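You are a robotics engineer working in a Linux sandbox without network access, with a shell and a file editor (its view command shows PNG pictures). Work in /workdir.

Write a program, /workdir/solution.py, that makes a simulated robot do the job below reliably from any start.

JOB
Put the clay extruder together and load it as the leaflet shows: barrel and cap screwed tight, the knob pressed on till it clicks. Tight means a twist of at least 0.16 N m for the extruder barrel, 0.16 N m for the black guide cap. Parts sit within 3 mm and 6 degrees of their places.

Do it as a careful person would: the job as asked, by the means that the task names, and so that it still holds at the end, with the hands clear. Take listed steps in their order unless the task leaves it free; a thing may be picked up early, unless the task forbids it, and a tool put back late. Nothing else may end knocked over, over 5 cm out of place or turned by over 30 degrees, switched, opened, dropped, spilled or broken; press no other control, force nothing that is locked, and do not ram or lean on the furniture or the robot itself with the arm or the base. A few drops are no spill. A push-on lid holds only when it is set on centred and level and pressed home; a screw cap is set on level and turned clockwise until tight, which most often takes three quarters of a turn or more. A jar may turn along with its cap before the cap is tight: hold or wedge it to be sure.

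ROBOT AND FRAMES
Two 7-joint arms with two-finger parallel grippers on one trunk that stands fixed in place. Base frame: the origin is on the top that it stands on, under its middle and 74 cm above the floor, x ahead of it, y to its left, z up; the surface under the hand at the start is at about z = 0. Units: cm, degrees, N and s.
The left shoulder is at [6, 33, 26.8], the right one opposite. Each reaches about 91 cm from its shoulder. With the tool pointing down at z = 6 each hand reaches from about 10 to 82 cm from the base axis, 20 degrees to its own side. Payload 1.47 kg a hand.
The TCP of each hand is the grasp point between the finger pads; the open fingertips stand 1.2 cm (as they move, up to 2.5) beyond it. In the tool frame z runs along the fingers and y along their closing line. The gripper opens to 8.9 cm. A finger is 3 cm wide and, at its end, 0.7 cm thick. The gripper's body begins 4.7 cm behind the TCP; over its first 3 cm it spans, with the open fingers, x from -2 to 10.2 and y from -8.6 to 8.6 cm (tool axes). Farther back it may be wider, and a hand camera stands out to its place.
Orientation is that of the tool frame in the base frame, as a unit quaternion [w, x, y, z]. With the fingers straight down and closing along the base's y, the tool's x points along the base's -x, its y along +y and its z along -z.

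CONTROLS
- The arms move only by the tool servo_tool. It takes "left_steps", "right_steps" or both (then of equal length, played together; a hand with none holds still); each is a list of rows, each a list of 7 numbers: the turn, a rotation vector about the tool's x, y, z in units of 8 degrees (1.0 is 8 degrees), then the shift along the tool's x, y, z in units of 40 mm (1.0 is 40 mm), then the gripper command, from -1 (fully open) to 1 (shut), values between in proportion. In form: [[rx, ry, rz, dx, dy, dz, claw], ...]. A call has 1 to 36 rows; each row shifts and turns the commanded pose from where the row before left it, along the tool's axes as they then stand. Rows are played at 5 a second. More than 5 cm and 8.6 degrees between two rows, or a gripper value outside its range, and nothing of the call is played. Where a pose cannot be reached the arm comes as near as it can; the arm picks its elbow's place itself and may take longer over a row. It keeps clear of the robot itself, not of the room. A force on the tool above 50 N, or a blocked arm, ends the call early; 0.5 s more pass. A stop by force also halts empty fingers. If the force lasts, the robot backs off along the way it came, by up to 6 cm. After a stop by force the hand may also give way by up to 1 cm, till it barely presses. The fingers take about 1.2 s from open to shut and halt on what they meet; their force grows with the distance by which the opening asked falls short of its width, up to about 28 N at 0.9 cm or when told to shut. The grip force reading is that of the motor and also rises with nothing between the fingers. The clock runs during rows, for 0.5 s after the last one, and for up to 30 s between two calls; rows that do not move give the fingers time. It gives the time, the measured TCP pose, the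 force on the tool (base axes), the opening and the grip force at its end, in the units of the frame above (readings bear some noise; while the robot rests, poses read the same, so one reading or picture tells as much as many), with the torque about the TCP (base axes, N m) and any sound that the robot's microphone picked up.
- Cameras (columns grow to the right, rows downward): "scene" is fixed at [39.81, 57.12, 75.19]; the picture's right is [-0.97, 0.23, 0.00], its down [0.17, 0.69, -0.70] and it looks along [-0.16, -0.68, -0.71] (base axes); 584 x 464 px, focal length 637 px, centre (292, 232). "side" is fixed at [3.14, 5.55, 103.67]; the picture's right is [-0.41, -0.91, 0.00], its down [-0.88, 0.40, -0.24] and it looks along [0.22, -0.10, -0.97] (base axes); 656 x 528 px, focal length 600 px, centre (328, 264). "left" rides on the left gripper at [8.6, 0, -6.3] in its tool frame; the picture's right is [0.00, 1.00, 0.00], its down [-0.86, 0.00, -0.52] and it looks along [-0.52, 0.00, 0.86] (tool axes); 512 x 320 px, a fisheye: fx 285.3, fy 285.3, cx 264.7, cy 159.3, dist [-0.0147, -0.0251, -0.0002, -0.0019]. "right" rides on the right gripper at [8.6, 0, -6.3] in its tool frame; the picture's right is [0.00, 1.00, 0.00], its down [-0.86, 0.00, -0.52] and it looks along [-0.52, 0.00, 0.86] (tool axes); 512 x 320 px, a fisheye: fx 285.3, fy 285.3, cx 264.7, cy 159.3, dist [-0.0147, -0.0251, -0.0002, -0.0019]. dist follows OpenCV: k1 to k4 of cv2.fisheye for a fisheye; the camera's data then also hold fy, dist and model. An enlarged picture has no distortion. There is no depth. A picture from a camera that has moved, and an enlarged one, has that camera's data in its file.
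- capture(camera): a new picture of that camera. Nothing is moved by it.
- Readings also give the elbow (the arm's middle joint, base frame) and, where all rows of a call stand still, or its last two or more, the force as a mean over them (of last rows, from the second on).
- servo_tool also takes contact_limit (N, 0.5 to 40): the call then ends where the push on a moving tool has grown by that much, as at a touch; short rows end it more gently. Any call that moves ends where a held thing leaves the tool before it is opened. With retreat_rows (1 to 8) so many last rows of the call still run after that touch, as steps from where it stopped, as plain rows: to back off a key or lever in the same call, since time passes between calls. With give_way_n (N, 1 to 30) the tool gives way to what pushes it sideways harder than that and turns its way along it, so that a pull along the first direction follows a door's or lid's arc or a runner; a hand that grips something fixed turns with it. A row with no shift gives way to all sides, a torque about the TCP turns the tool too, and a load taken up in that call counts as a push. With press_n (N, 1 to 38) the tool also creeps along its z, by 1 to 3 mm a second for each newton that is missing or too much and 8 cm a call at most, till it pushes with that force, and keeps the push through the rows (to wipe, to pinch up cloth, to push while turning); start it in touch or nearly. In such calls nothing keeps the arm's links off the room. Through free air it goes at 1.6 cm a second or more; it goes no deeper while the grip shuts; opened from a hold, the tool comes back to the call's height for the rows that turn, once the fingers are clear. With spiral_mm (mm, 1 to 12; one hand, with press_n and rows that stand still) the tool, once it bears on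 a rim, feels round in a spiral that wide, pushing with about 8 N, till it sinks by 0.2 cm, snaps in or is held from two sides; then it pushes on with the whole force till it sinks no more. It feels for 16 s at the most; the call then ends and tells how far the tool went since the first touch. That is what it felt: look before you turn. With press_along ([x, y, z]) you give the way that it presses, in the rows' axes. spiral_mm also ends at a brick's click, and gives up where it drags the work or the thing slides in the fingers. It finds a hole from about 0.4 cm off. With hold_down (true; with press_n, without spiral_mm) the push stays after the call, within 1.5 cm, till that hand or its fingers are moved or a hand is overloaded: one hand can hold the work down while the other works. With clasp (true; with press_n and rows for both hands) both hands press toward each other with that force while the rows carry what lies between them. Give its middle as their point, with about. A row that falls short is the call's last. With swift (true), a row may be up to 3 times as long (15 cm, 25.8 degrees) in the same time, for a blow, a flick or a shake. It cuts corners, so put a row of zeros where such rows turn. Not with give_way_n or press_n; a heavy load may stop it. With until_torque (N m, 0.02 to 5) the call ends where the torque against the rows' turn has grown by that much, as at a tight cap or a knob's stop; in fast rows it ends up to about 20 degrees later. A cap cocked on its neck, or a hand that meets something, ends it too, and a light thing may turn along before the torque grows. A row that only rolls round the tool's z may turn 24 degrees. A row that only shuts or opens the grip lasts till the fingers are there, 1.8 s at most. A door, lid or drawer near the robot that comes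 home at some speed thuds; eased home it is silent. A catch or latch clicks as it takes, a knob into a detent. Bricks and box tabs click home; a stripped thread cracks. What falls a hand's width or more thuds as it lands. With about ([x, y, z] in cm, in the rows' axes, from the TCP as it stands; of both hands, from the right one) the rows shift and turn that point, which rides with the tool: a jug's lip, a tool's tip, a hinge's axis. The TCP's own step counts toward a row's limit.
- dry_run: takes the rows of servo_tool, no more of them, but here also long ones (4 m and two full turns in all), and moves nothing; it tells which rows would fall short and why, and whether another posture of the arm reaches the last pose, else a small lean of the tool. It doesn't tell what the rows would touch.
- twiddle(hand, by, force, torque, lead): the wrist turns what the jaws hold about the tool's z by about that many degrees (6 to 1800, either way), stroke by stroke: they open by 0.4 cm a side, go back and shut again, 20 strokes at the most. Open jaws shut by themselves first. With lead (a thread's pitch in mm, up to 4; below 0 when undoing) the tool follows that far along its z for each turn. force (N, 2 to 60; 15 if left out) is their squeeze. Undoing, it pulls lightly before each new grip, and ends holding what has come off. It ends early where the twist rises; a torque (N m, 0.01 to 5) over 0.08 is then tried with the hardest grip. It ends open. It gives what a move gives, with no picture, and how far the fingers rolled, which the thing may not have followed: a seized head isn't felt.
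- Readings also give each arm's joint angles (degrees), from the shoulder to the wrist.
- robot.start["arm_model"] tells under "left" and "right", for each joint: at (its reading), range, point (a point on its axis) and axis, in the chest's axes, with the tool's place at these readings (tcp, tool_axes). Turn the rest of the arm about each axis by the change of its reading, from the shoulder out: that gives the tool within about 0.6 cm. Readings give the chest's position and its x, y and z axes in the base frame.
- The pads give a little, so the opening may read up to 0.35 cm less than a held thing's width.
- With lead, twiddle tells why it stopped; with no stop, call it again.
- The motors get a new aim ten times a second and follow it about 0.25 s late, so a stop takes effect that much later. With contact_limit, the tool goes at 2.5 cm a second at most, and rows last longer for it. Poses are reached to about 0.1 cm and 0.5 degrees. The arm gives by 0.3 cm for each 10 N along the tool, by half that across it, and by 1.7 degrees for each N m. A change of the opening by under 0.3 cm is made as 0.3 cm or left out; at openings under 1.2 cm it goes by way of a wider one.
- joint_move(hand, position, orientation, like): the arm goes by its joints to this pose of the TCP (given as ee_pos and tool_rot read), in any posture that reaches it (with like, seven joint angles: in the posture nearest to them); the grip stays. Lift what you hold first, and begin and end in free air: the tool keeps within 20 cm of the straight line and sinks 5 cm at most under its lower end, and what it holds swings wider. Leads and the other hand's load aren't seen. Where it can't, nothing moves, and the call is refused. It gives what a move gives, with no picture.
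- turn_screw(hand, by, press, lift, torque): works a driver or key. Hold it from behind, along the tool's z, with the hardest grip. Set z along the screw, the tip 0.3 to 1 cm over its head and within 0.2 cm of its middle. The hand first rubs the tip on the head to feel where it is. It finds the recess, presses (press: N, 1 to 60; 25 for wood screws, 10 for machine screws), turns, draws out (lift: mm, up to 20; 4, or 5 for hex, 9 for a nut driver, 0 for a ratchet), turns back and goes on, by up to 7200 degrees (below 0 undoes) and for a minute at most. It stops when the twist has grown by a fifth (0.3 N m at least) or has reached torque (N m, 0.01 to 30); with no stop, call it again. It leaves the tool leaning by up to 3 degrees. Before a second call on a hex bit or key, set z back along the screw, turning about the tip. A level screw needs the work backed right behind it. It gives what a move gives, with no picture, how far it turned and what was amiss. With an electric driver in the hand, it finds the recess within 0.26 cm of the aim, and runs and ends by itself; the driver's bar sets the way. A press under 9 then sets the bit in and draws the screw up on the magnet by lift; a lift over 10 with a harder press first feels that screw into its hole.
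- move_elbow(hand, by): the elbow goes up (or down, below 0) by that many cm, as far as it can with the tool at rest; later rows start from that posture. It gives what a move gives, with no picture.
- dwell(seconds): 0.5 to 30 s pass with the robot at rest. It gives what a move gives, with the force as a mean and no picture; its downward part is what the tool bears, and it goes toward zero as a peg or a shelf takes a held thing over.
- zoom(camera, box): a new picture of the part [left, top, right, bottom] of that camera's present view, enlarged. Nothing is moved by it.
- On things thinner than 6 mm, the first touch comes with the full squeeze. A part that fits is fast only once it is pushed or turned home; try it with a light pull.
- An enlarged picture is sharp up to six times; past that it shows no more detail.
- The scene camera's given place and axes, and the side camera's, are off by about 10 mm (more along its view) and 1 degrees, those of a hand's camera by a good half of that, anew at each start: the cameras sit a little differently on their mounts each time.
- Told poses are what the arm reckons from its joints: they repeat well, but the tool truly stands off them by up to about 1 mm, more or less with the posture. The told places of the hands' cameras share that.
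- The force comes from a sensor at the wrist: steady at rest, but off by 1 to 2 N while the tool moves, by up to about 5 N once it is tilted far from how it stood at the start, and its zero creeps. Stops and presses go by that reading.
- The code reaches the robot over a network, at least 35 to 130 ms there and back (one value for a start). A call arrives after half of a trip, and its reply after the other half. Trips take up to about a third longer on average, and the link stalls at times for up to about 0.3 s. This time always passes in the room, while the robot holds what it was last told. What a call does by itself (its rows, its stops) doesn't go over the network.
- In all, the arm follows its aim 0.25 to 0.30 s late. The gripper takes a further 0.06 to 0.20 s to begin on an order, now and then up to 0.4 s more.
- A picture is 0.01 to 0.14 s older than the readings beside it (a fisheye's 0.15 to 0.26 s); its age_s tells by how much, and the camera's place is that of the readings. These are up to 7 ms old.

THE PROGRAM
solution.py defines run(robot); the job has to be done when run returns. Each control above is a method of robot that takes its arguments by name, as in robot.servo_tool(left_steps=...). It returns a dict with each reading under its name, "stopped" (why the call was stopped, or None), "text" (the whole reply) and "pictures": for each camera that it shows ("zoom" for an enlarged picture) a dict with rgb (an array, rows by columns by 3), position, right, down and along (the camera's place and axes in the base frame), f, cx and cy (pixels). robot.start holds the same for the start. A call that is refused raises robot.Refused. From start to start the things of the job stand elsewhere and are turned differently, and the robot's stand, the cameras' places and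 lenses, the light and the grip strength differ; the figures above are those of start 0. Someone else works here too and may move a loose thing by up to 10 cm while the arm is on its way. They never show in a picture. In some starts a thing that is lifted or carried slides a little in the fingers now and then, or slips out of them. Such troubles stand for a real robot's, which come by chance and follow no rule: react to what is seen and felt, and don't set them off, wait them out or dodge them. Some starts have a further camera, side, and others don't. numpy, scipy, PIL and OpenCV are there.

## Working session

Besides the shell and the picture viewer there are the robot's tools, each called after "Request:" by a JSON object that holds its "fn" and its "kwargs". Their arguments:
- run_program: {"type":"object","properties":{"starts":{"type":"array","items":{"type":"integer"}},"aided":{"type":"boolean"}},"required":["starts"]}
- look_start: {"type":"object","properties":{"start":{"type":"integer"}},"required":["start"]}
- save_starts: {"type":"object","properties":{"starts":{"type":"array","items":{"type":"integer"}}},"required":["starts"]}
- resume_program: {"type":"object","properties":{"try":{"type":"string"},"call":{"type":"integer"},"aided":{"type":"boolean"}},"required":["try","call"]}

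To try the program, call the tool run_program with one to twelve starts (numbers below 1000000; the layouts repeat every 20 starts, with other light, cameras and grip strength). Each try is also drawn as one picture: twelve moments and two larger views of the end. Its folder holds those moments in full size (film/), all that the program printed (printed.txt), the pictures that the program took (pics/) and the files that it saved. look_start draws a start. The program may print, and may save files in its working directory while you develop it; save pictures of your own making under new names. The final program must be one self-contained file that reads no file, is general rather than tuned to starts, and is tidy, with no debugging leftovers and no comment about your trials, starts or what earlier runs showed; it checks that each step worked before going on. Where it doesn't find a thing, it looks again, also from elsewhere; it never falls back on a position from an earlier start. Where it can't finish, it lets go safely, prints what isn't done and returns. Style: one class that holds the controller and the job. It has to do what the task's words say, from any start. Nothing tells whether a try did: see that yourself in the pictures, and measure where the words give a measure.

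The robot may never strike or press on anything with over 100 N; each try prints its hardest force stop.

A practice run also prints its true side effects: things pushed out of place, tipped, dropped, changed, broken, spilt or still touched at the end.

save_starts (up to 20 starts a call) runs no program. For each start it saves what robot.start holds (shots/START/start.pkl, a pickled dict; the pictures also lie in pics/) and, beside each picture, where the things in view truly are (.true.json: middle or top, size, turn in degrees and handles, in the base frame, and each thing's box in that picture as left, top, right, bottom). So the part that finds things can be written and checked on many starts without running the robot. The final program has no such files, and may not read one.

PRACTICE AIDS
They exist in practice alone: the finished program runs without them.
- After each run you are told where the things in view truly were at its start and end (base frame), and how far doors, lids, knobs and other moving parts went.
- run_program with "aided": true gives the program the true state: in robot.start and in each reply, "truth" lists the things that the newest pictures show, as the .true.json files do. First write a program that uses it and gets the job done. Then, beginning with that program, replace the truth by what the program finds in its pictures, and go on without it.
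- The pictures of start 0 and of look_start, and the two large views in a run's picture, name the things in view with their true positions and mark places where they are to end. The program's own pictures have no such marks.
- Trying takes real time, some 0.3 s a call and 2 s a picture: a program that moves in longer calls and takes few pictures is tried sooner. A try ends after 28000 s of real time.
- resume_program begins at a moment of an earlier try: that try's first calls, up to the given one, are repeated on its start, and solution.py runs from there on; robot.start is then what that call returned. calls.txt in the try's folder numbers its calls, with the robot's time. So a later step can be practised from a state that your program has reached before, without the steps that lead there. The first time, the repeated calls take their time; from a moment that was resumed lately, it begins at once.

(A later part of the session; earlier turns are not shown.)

View /workdir/tmp/m_scene0.png

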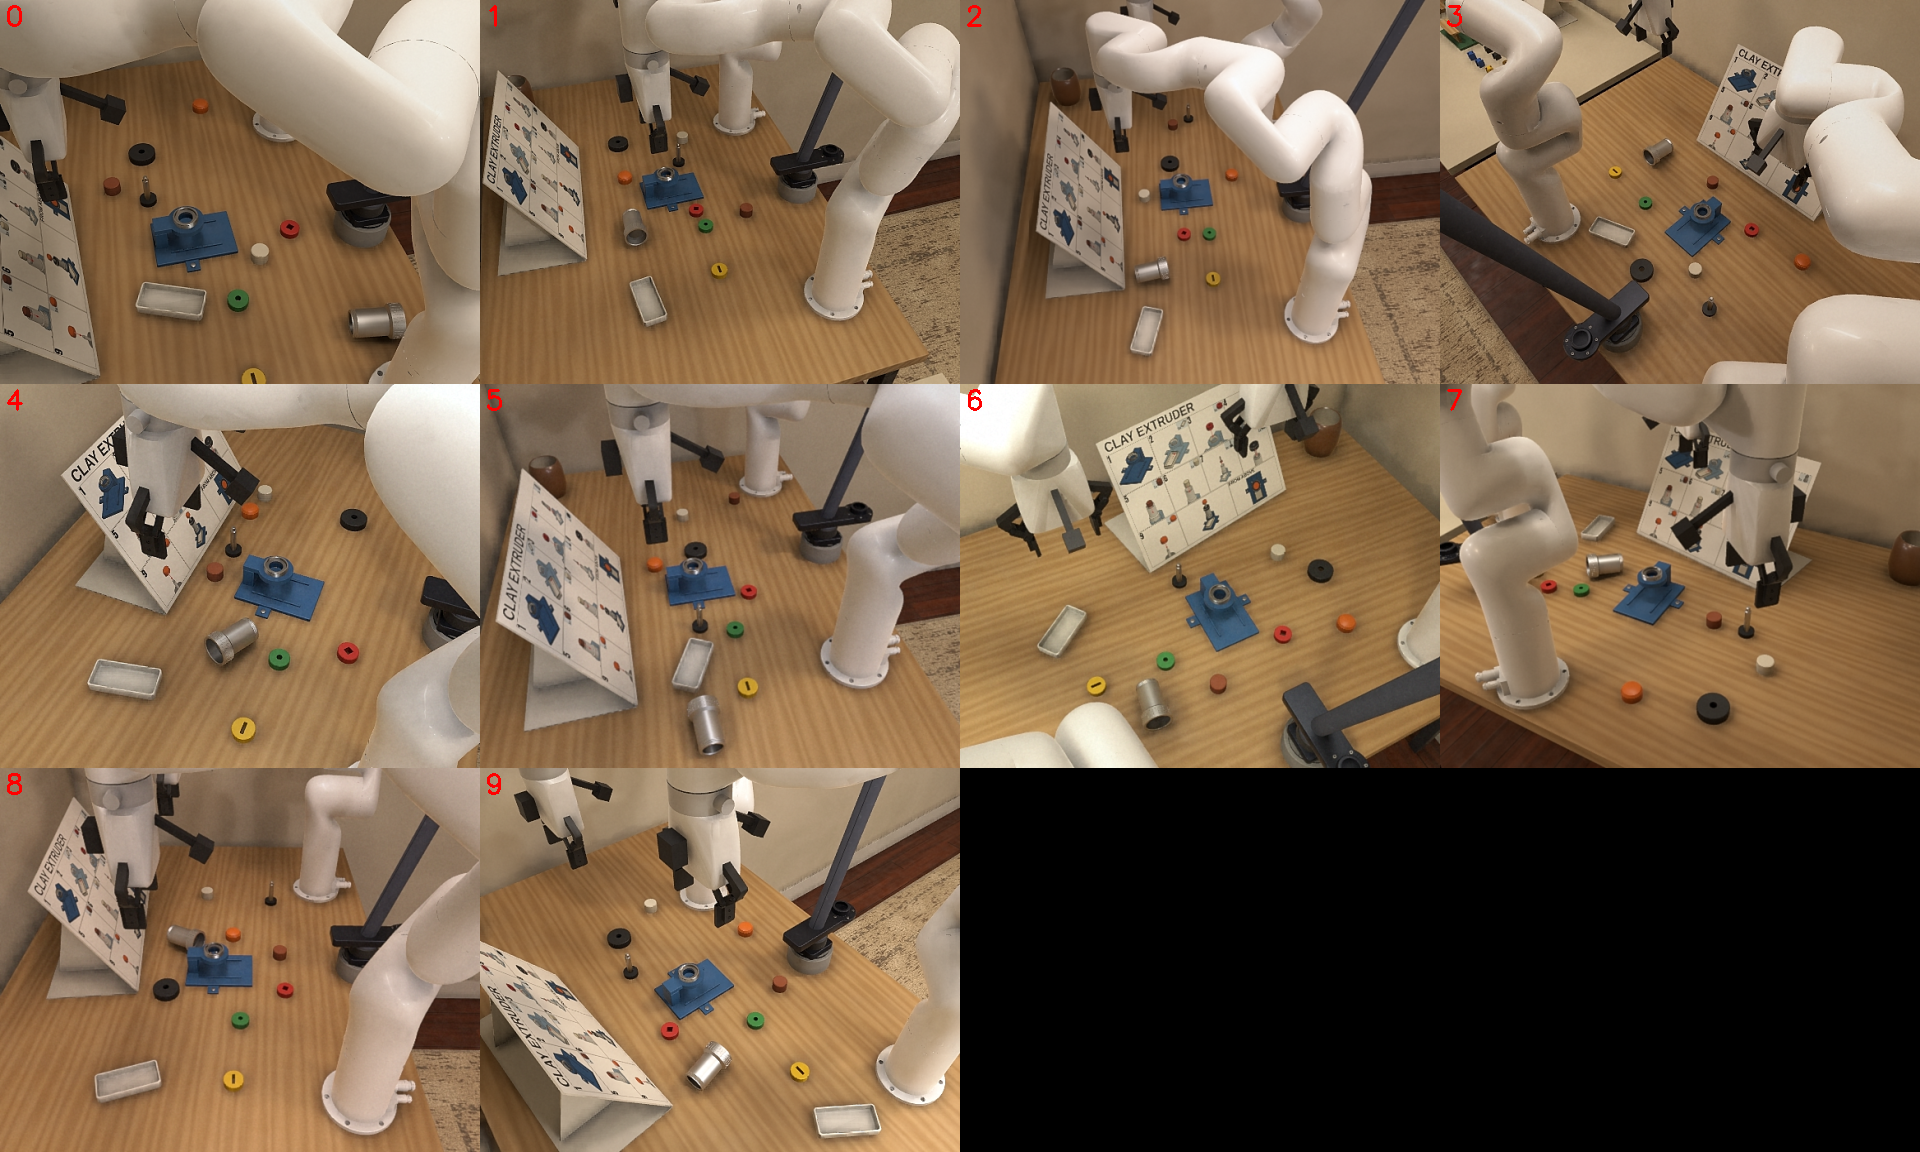

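View /workdir/tmp/m_scene1.png

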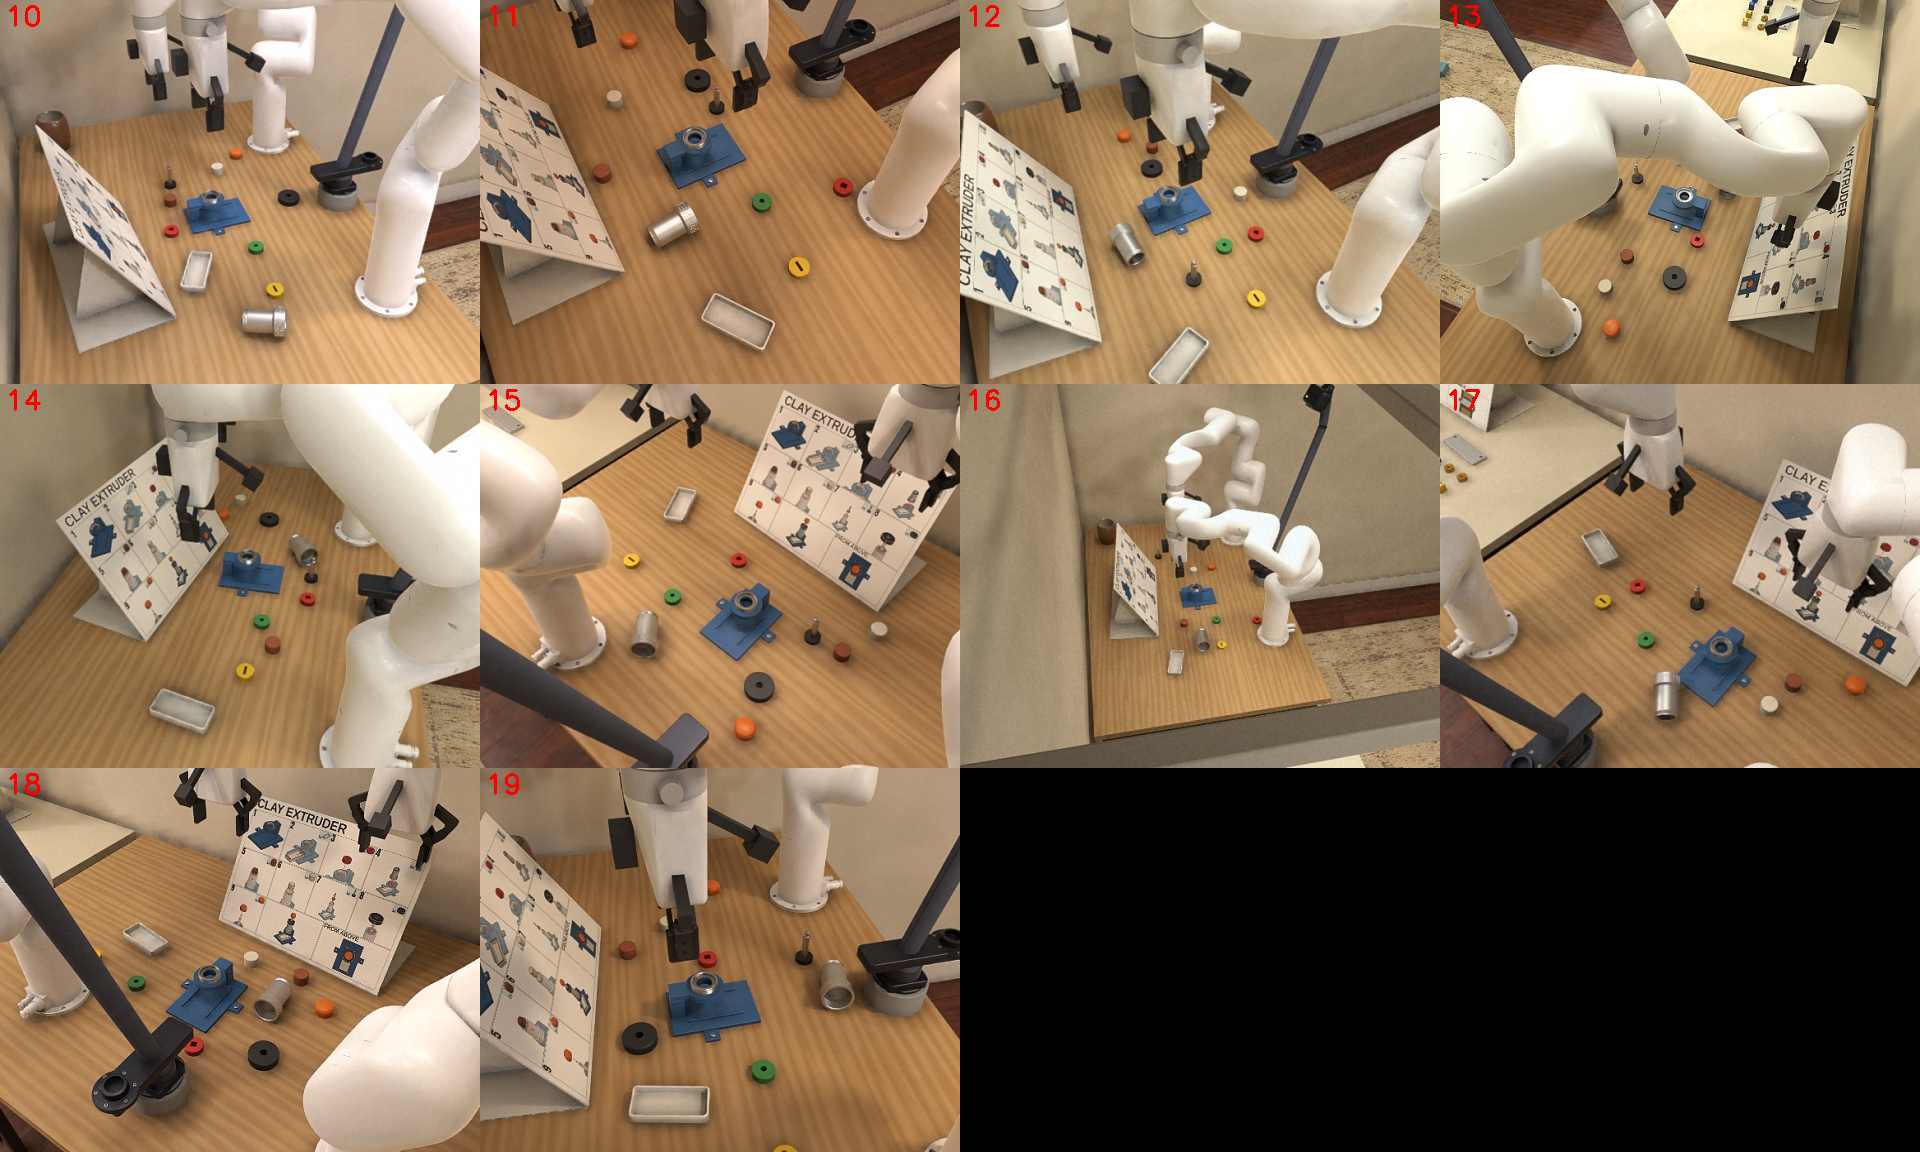

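```bash
cd /workdir; cat shots/15/pics/000_scene.true.json | python3 -c "
import json,sys
for t in json.load(sys.stdin)['things']: print(t['name'],t['box'])"; cat > solution.py <<'E'
def run(robot):
    r=robot.zoom(camera='scene',box=[300,0,584,280])
    print(r['text'])
    print({k:(v.shape if k=='rgb' else v) for k,v in r['pictures']['zoom'].items()})
    for y in (0,70,140):
        for x in (310,390,470):
            robot.zoom(camera='scene',box=[x,y+10,x+114,y+130])
    robot.zoom(camera='scene',box=[255,225,380,345])
E
```

```text
catch dish [224, 125, 264, 170]
red die [305, 204, 325, 223]
brown clay plug [429, 312, 452, 337]
white clay plug [473, 287, 496, 311]
plunger [394, 282, 415, 316]
extruder barrel [181, 274, 217, 332]
black guide cap [321, 348, 359, 386]
orange palm knob [309, 402, 336, 432]
yellow die [174, 205, 195, 224]
green die [224, 247, 245, 268]
clay extruder leaflet [309, 7, 581, 276]
```

Request:
{"fn": "run_program", "kwargs": {"starts": [15], "aided": true}}

```text
start 15: the program ran to its end; ended at 1 s after 11 calls; force stops 0; side effects: none; picture: runs/002_start15/film.png
truly, at the start (base frame, cm): catch dish middle [47.6, 44.4, 0.9], turned -65.0 degrees; red die middle [43.5, 22.1, 0.7], turned 168.0 degrees; brown clay plug middle [38.4, -8.3, 1.2], turned 73.0 degrees; white clay plug middle [47.2, -11.0, 1.2], turned -122.0 degrees; plunger middle [38.0, -1.8, 3.4], turned 174.0 degrees; extruder barrel middle [15.9, 22.6, 2.5], turned 41.0 degrees; black guide cap middle [22.4, -0.7, 0.8], turned -114.0 degrees; orange palm knob middle [14.6, -3.8, 1.1], turned -121.0 degrees; yellow die middle [27.5, 40.0, 0.7], turned -90.0 degrees; green die middle [26.5, 26.0, 0.7], turned -90.0 degrees;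 clay extruder leaflet middle [63.0, 11.8, 13.3], turned -94.0 degrees
truly, at the end (base frame, cm): catch dish middle [47.6, 44.4, 0.9], turned -65.0 degrees; red die middle [43.5, 22.1, 0.7], turned 168.0 degrees; brown clay plug middle [38.4, -8.3, 1.2], turned 73.0 degrees; white clay plug middle [47.2, -11.0, 1.2], turned -122.0 degrees; plunger middle [38.0, -1.8, 3.4], turned 174.0 degrees; extruder barrel middle [15.9, 22.6, 2.5], turned 41.0 degrees; black guide cap middle [22.4, -0.7, 0.8], turned -114.0 degrees; orange palm knob middle [14.6, -3.8, 1.1], turned -121.0 degrees; yellow die middle [27.5, 40.0, 0.7], turned -90.0 degrees; green die middle [26.5, 26.0, 0.7], turned -90.0 degrees; clay extruder leaflet middle [63.0, 11.8, 13.3], turned -94.0 degrees
1.66 times; it has an f, cx and cy of its own
{'position': array([-13.61, -23.91,  83.75]), 'right': array([ 0.6442, -0.7649,  0.    ]), 'down': array([-0.5966, -0.5025, -0.6257]), 'along': array([ 0.4786,  0.4031, -0.7801]), 'f': 994.5, 'cx': 100.1, 'cy': 384.5, 'age_s': 0.103, 'rgb': (464, 584, 3)}
```

```bash
cd /workdir; ls -R runs/002_start15 | head -60; cat runs/002_start15/calls.txt
```

```text
runs/002_start15:
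calls.txt
film
film.png
pics
printed.txt
solution.py

runs/002_start15/film:
00_0s.png
01_0s.png
02_0s.png
03_0s.png
04_0s.png
05_0s.png
06_1s.png
07_1s.png
08_1s.png
09_1s.png
10_1s.png
11_1s.png

runs/002_start15/pics:
000_left.json
000_left.png
000_right.json
000_right.png
000_scene.json
000_scene.png
000_side.json
000_side.png
001_zoom.json
001_zoom.png
002_zoom.json
002_zoom.png
003_zoom.json
003_zoom.png
004_zoom.json
004_zoom.png
005_zoom.json
005_zoom.png
006_zoom.json
006_zoom.png
007_zoom.json
007_zoom.png
008_zoom.json
008_zoom.png
009_zoom.json
009_zoom.png
010_zoom.json
010_zoom.png
011_zoom.json
011_zoom.png
1 0.1 s zoom
2 0.1 s zoom
3 0.2 s zoom
4 0.3 s zoom
5 0.3 s zoom
6 0.4 s zoom
7 0.4 s zoom
8 0.5 s zoom
9 0.6 s zoom
10 0.6 s zoom
11 0.7 s zoom
```

View /workdir/runs/002_start15/film.png

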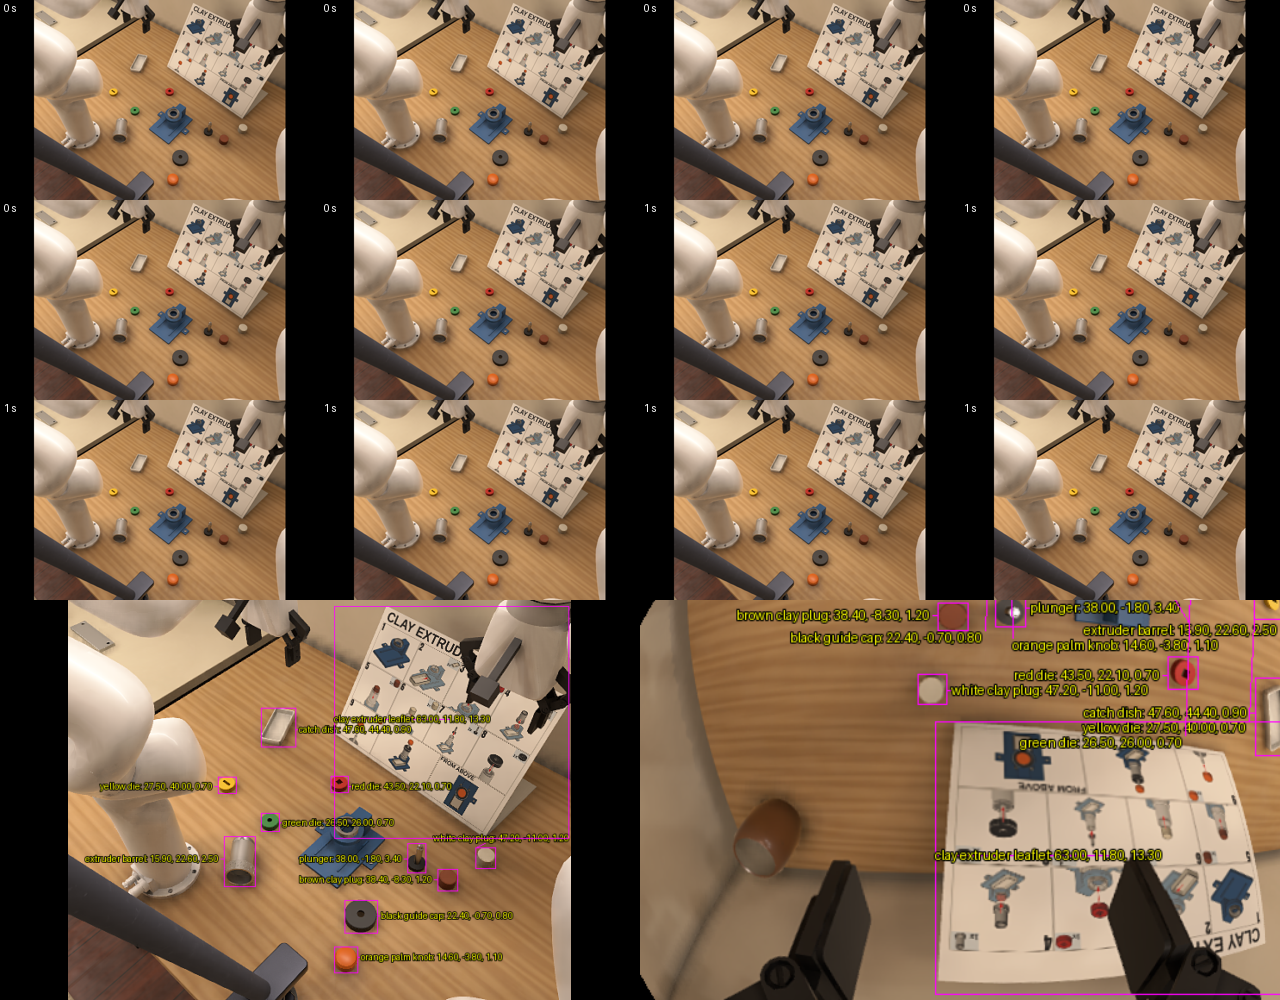

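```bash
cd /workdir; cat > tmp/grid.py <<'E'
import cv2,numpy as np,sys
out=sys.argv[1]; cols=int(sys.argv[2]); fs=sys.argv[3:]
ims=[]
for f in fs:
    im=cv2.imread(f)
    cv2.putText(im,f.split('/')[-1][:-4],(3,14),0,0.5,(255,0,255),1)
    ims.append(im)
H=max(i.shape[0] for i in ims);W=max(i.shape[1] for i in ims)
ims=[cv2.copyMakeBorder(i,0,H-i.shape[0],0,W-i.shape[1],0) for i in ims]
while len(ims)%cols: ims.append(np.zeros_like(ims[0]))
g=np.vstack([np.hstack(ims[r:r+cols]) for r in range(0,len(ims),cols)])
if g.shape[1]>2000:
    s=2000/g.shape[1]; g=cv2.resize(g,None,fx=s,fy=s,interpolation=cv2.INTER_AREA)
cv2.imwrite(out,g)
E
P=runs/002_start15/pics; python3 tmp/grid.py tmp/g.png 3 $P/00{2,3,4,5,6,7,8,9}_zoom.png $P/011_zoom.png
```

```text
(no output)
```

View /workdir/tmp/g.png

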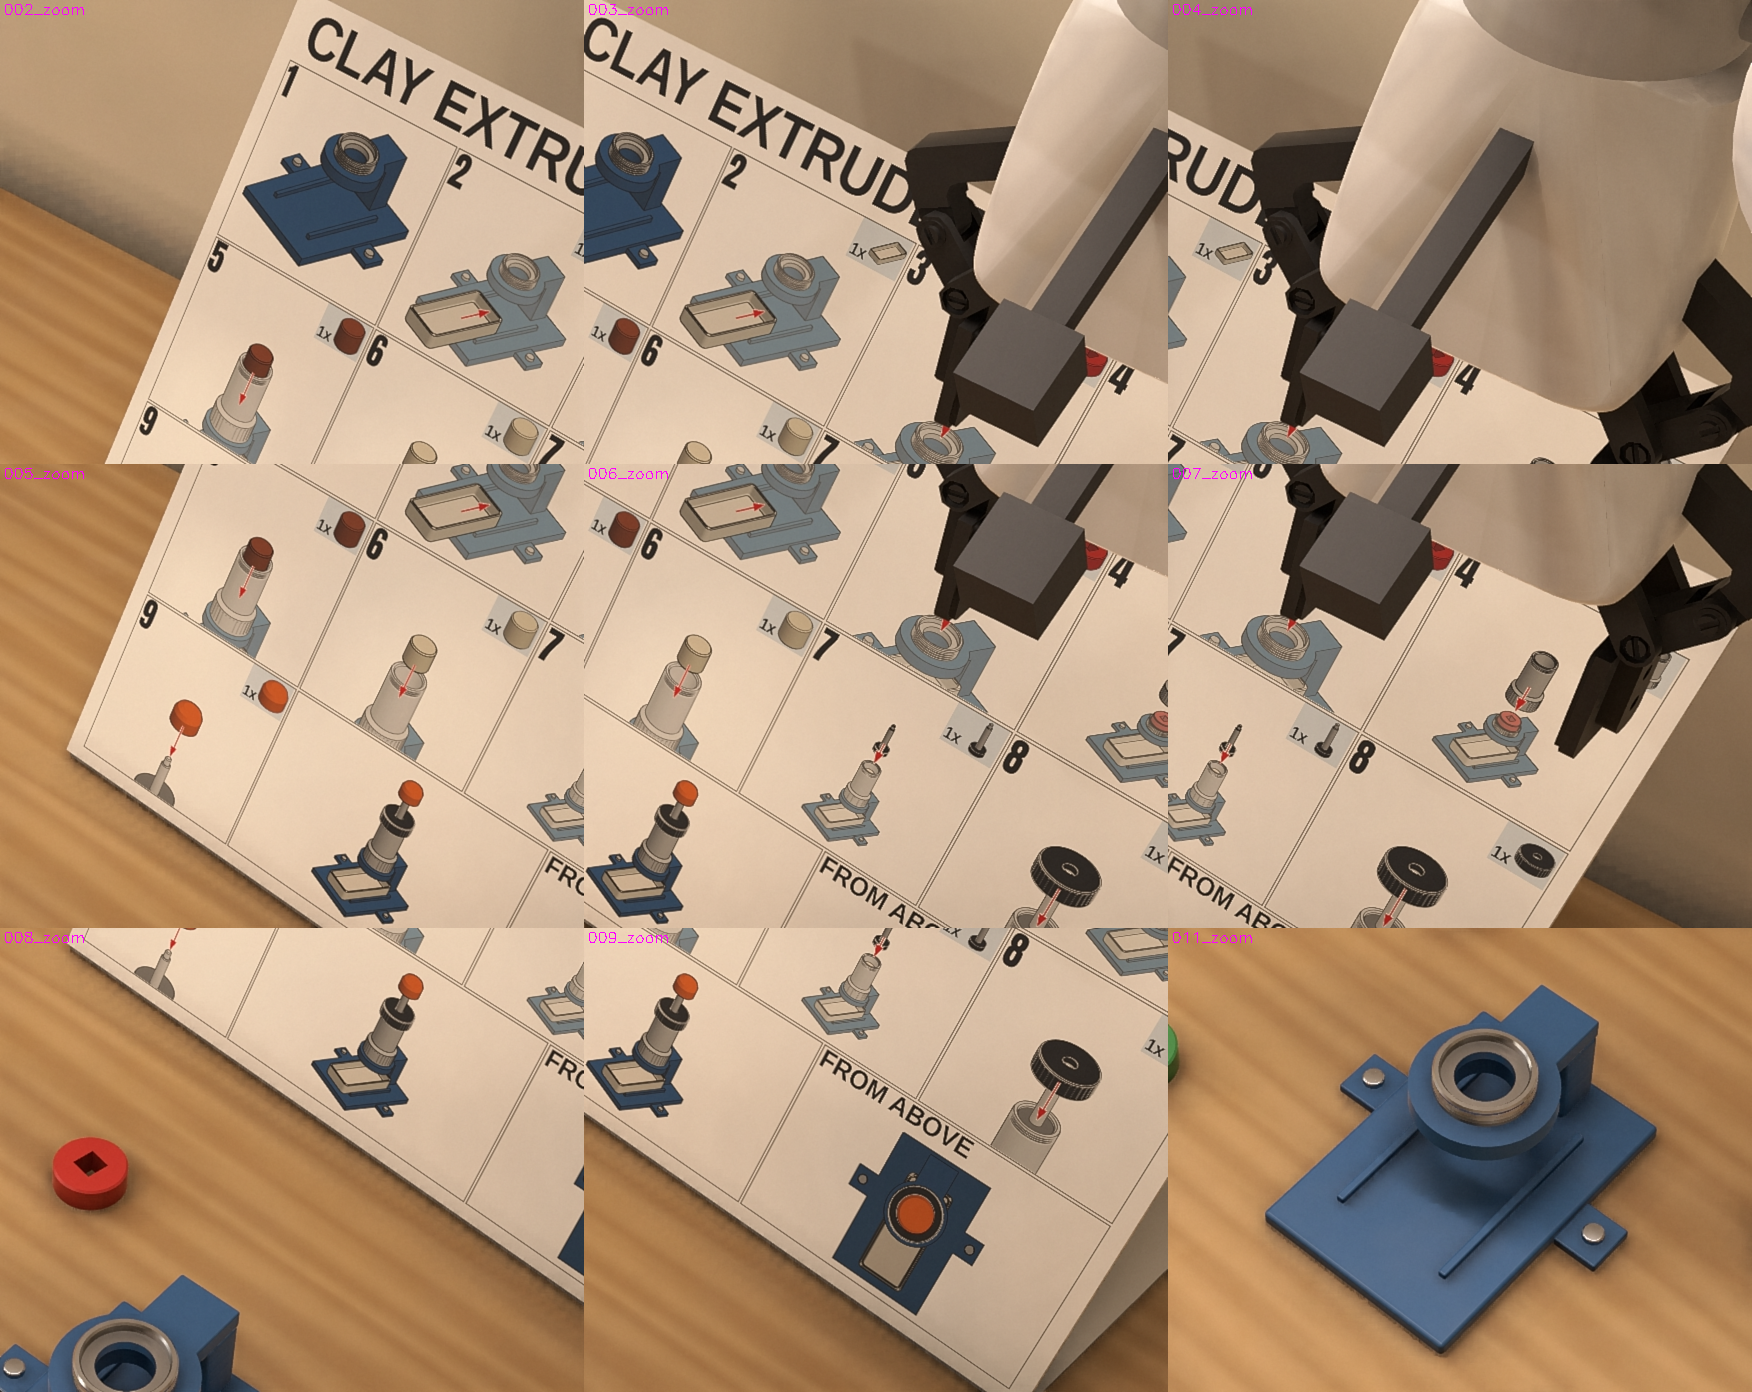

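```bash
cd /workdir; mkdir -p dev; cat > dev/base.py <<'E'
import numpy as np, cv2, pickle, time
from scipy.spatial.transform import Rotation as Rot
np.set_printoptions(precision=3,suppress=True,linewidth=200)
def quat(q): return Rot.from_quat([q[1],q[2],q[3],q[0]]).as_matrix()
def rv(v): return Rot.from_rotvec(np.radians(v)).as_matrix()
DOWN=np.diag([-1.,1,-1])
def down(yaw,tilt=0): return rv([0,0,yaw])@DOWN@rv([0,tilt,0])
class B:
    def __init__(s,robot):
        s.r=robot; s.st=robot.start; s.claw={'left':-1,'right':-1}; s.log=[]
    def pose(s,h): return np.array(s.st[h+'_ee_pos']),quat(s.st[h+'_tool_rot'])
    def rows(s,h,p1,R1,step=4.,turn=8.,p0=None,R0=None):
        if p0 is None: p0,R0=s.pose(h)
        w=Rot.from_matrix(R0.T@R1).as_rotvec(degrees=True)
        d=np.array(p1)-p0
        n=int(max(1,np.ceil(np.linalg.norm(d)/step),np.ceil(np.linalg.norm(w)/turn)))
        return [[*(w/n/8),*((R0@rv(w*i/n)).T@d/n/4),s.claw[h]] for i in range(n)]
    def servo(s,h,rows,**k):
        rows=[[float(x) for x in r] for r in rows]
        for i in range(0,len(rows),36):
            t=time.time()
            s.st=s.r.servo_tool(**{h+'_steps':rows[i:i+36]},**k)
            if s.st['stopped']: print('STOP',s.st['stopped']); break
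        return s.st
    def move(s,h,p,R,step=4.,turn=8.,**k):
        s.servo(h,s.rows(h,p,R,step,turn),**k)
        q,Q=s.pose(h)
        print(h,'t',s.st['time'],'to',np.array(p),'err',q-p,Rot.from_matrix(Q@R.T).as_rotvec(degrees=True),s.st[h+'_joint angles'])
    def zoom(s,cam,box,tag=''):
        r=s.r.zoom(camera=cam,box=[float(b) for b in box]); p=r['pictures']['zoom']
        s.log.append(dict(tag=tag,cam=cam,pic=p,st={k:v for k,v in s.st.items() if k!='pictures'})); return p
    def cap(s,cam,tag=''):
        r=s.r.capture(camera=cam); p=r['pictures'][cam]
        s.log.append(dict(tag=tag,cam=cam,pic=p,st={k:v for k,v in s.st.items() if k!='pictures'})); return p
    def zoom_at(s,cam,pic,P,half,tag=''):
        u=proj(pic,np.array([P],float))[0]; H,W=pic['rgb'].shape[:2]
        f=pic['f']/np.linalg.norm(np.array(P)-pic['position'])
        hh=half*f; hw=hh*W/H
        return s.zoom(cam,[max(0,u[0]-hw),max(0,u[1]-hh),min(W,u[0]+hw),min(H,u[1]+hh)],tag)
    def save(s): pickle.dump(s.log,open('log.pkl','wb'))
def proj(pic,P):
    M=np.array([pic['right'],pic['down'],pic['along']]); c=(P-np.array(pic['position']))@M.T
    if pic.get('model')=='fisheye':
        r=np.hypot(c[...,0],c[...,1]); th=np.arctan2(r,c[...,2]); k=pic['dist']
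        td=th*(1+k[0]*th**2+k[1]*th**4+k[2]*th**6+k[3]*th**8); xy=c[...,:2]*(td/np.maximum(r,1e-9))[...,None]
    else: xy=c[...,:2]/c[...,2:]
    return xy*[pic['f'],pic.get('fy',pic['f'])]+[pic['cx'],pic['cy']]
E
cat > dev/p1.py <<'E'
def run(robot):
    b=B(robot); T={t['name']:t for t in robot.start['truth']} if isinstance(robot.start['truth'],list) else robot.start['truth']
    print(T)
    t0=time.time()
    b.move('left',[35,45,35],down(0))
    print(b.st['text']); print(b.st.keys(), list(b.st.get('pictures',{})))
    b.move('right',[30,-45,35],down(0))
    print(time.time()-t0)
    sc=b.cap('scene')
    print(time.time()-t0)
    b.zoom('scene',[400,50,520,170])
    b.zoom('scene',[440,60,584,200])
    b.zoom('scene',[420,180,540,280])
    b.move('right',[36,8,28],down(0,-25))
    p=b.cap('right')
    for box in ([130,0,330,125],[230,0,430,125],[130,100,330,225],[230,100,430,225]):
        z=b.zoom('right',box); print({k:(v.shape if k=='rgb' else v) for k,v in z.items()})
    print(time.time()-t0)
    b.save()
E
cat dev/base.py dev/p1.py > solution.py
```

```text
(no output)
```

Request:
{"fn": "run_program", "kwargs": {"starts": [15], "aided": true}}

```text
start 15: the program ran to its end; ended at 9 s after 12 calls; force stops 0; side effects: none; picture: runs/003_start15/film.png
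truly, at the start (base frame, cm): catch dish middle [47.6, 44.4, 0.9], turned -65.0 degrees; red die middle [43.5, 22.1, 0.7], turned 168.0 degrees; brown clay plug middle [38.4, -8.3, 1.2], turned 73.0 degrees; white clay plug middle [47.2, -11.0, 1.2], turned -122.0 degrees; plunger middle [38.0, -1.8, 3.4], turned 174.0 degrees; extruder barrel middle [15.9, 22.6, 2.5], turned 41.0 degrees; black guide cap middle [22.4, -0.7, 0.8], turned -114.0 degrees; orange palm knob middle [14.6, -3.8, 1.1], turned -121.0 degrees; yellow die middle [27.5, 40.0, 0.7], turned -90.0 degrees; green die middle [26.5, 26.0, 0.7], turned -90.0 degrees; clay extruder leaflet middle [63.0, 11.8, 13.3], turned -94.0 degrees
truly, at the end (base frame, cm): catch dish middle [47.6, 44.4, 0.9], turned -65.0 degrees; red die middle [43.5, 22.1, 0.7], turned 168.0 degrees; brown clay plug middle [38.4, -8.3, 1.2], turned 73.0 degrees; white clay plug middle [47.2, -11.0, 1.2], turned -122.0 degrees; plunger middle [38.0, -1.8, 3.4], turned 174.0 degrees; extruder barrel middle [15.9, 22.6, 2.5], turned 41.0 degrees; black guide cap middle [22.4, -0.7, 0.8], turned -114.0 degrees; orange palm knob middle [14.6, -3.8, 1.1], turned -121.0 degrees; clay extruder leaflet middle [63.0, 11.8, 13.3], turned -94.0 degrees; green die middle [26.5, 26.0, 0.7], turned -90.0 degrees; yellow die middle [27.5, 40.0, 0.7], turned -90.0 degrees
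01]
left_ft_force: [-0.4, -0.2, -0.2]
left_wrist_torque: [0.04, -0.07, -0.01]
left_opening: 8.88
left_grasp_force: 0.1
left_joint angles: [-60.1, -36.6, 25.8, 125.4, 15.2, 88.5, 140.6]
left_elbow: [1.21, 20.01, 53.09]
right_ee_pos: [45.94, -5.5, 35.84]
right_tool_rot: [0.0, 0.0, 1.0, 0.0]
right_ft_force: [0.0, 0.1, 0.1]
right_wrist_torque: [-0.02, 0.0, 0.0]
right_opening: 8.88
right_grasp_force: 0.1
right_joint angles: [28.1, 1.6, 6.6, 93.7, -0.2, 84.7, -145.4]
right_elbow: [10.99, -29.58, 55.93]
left joints allow a turn about the tool's z of: [360.0, -100.0]
chest position: [-0.0, -0.0, 26.78]
chest axes: [[1.0, 0.0001, 0.0], [-0.0001, 1.0, 0.0], [0.0, 0.0, 1.0]]
dict_keys(['stopped', 'text', 'time', 'left_ee_pos', 'left_tool_rot', 'left_ft_force', 'left_wrist_torque', 'left_opening', 'left_grasp_force', 'left_joint angles', 'left_elbow', 'right_ee_pos', 'right_tool_rot', 'right_ft_force', 'right_wrist_torque', 'right_opening', 'right_grasp_force', 'right_joint angles', 'right_elbow', "left joints allow a turn about the tool's z of", 'chest position', 'chest axes', 'truth', 'pictures']) []
STOP stopped in row 10 (right hand): the arm was blocked (forearm on something outside); the commanded pose is now the measured one
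right t 5.1 to [ 30 -45  35] err [ 3.49  8.81 -0.18] [-0.344  0.344  0.115] [23.9, -42.1, -19.4, 130.2, -13.1, 90.6, -170.8]
1.0681509971618652
1.6367361545562744
right t 8.3 to [36  8 28] err [0.07 0.02 0.03] [-0.174  0.042 -0.273] [38.1, -3.2, 23.4, 116.8, -24.9, 56.6, -106.0]
{'position': array([25.66,  7.98, 29.9 ]), 'right': array([ 0.003,  1.   , -0.003]), 'down': array([0.557, 0.001, 0.831]), 'along': array([ 0.831, -0.004, -0.557]), 'f': 597.2, 'cx': 353.9, 'cy': 501.5, 'age_s': 0.262, 'rgb': (512, 512, 3)}
{'position': array([25.66,  7.98, 29.91]), 'right': array([ 0.003,  1.   , -0.003]), 'down': array([0.557, 0.001, 0.831]), 'along': array([ 0.831, -0.004, -0.557]), 'f': 560.3, 'cx': 77.3, 'cy': 499.3, 'age_s': 0.256, 'rgb': (512, 512, 3)}
{'position': array([25.67,  7.97, 29.91]), 'right': array([ 0.003,  1.   , -0.003]), 'down': array([0.557, 0.001, 0.831]), 'along': array([ 0.831, -0.004, -0.557]), 'f': 671.6, 'cx': 352.3, 'cy': 247.1, 'age_s': 0.235, 'rgb': (512, 512, 3)}
{'position': array([25.67,  7.96, 29.91]), 'right': array([ 0.003,  1.   , -0.003]), 'down': array([0.557, 0.001, 0.831]), 'along': array([ 0.831, -0.004, -0.557]), 'f': 638.9, 'cx': 79.4, 'cy': 247.1, 'age_s': 0.252, 'rgb': (512, 512, 3)}
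5.437857151031494
```

View /workdir/runs/003_start15/film.png

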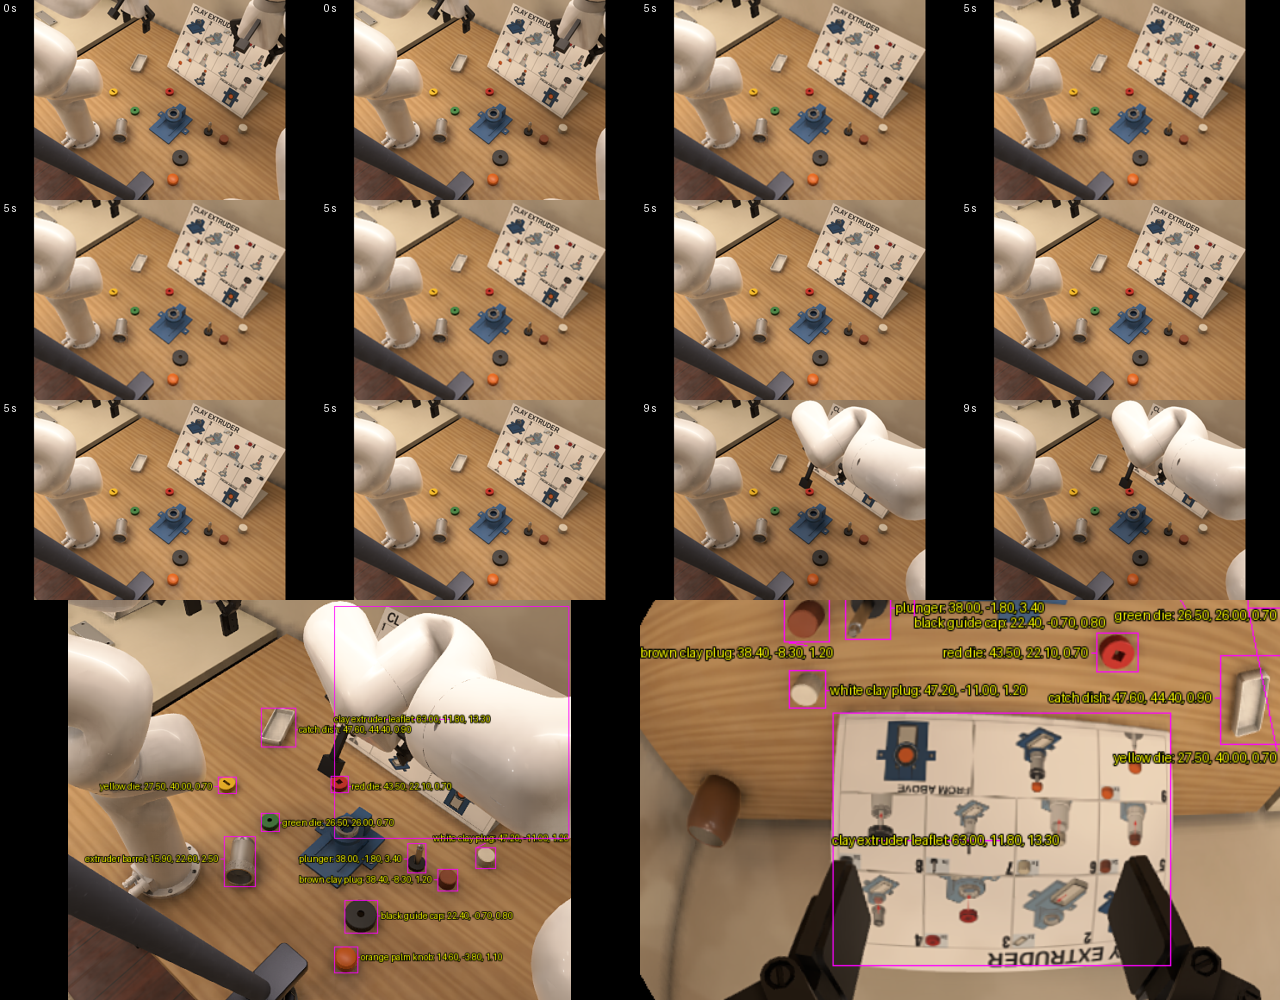

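```bash
cd /workdir; R=runs/003_start15; ls $R $R/pics; cut -c1-400 $R/printed.txt | head -20; P=$R/pics; python3 tmp/grid.py tmp/g.png 3 $(ls $P/*.png | grep -v 000_)
```

```text
runs/003_start15:
calls.txt
film
film.png
log.pkl
pics
printed.txt
solution.py

runs/003_start15/pics:
000_left.json
000_left.png
000_right.json
000_right.png
000_scene.json
000_scene.png
000_side.json
000_side.png
004_scene.json
004_scene.png
005_zoom.json
005_zoom.png
006_zoom.json
006_zoom.png
007_zoom.json
007_zoom.png
009_right.json
009_right.png
010_zoom.json
010_zoom.png
011_zoom.json
011_zoom.png
012_zoom.json
012_zoom.png
013_zoom.json
013_zoom.png
{'catch dish': {'name': 'catch dish', 'centre': [47.6, 44.4, 0.9], 'size': [5.0, 11.0, 1.8], 'yaw': -65.0, 'tilt': 0, 'foot_top_z': [0.0, 1.8]}, 'red die': {'name': 'red die', 'centre': [43.5, 22.1, 0.7], 'size': [3.6, 3.6, 1.4], 'yaw': 168.0, 'tilt': 0, 'foot_top_z': [0.0, 1.4]}, 'brown clay plug': {'name': 'brown clay plug', 'centre': [38.4, -8.3, 1.2], 'size': [3.2, 3.2, 2.4], 'yaw': 73.0, 'til
left t 1.2 to [35 45 35] err [0.   0.04 0.  ] [-0.115 -0.115  0.   ] [-60.1, -36.6, 25.8, 125.4, 15.2, 88.5, 140.6]
time: 1.2
left_ee_pos: [35.0, 45.04, 35.0]
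left_tool_rot: [0.001, 0.0, 1.0, -0.001]
left_ft_force: [-0.4, -0.2, -0.2]
left_wrist_torque: [0.04, -0.07, -0.01]
left_opening: 8.88
left_grasp_force: 0.1
left_joint angles: [-60.1, -36.6, 25.8, 125.4, 15.2, 88.5, 140.6]
left_elbow: [1.21, 20.01, 53.09]
right_ee_pos: [45.94, -5.5, 35.84]
right_tool_rot: [0.0, 0.0, 1.0, 0.0]
right_ft_force: [0.0, 0.1, 0.1]
right_wrist_torque: [-0.02, 0.0, 0.0]
right_opening: 8.88
right_grasp_force: 0.1
right_joint angles: [28.1, 1.6, 6.6, 93.7, -0.2, 84.7, -145.4]
right_elbow: [10.99, -29.58, 55.93]
left joints allow a turn about the tool's z of: [360.0, -100.0]
```

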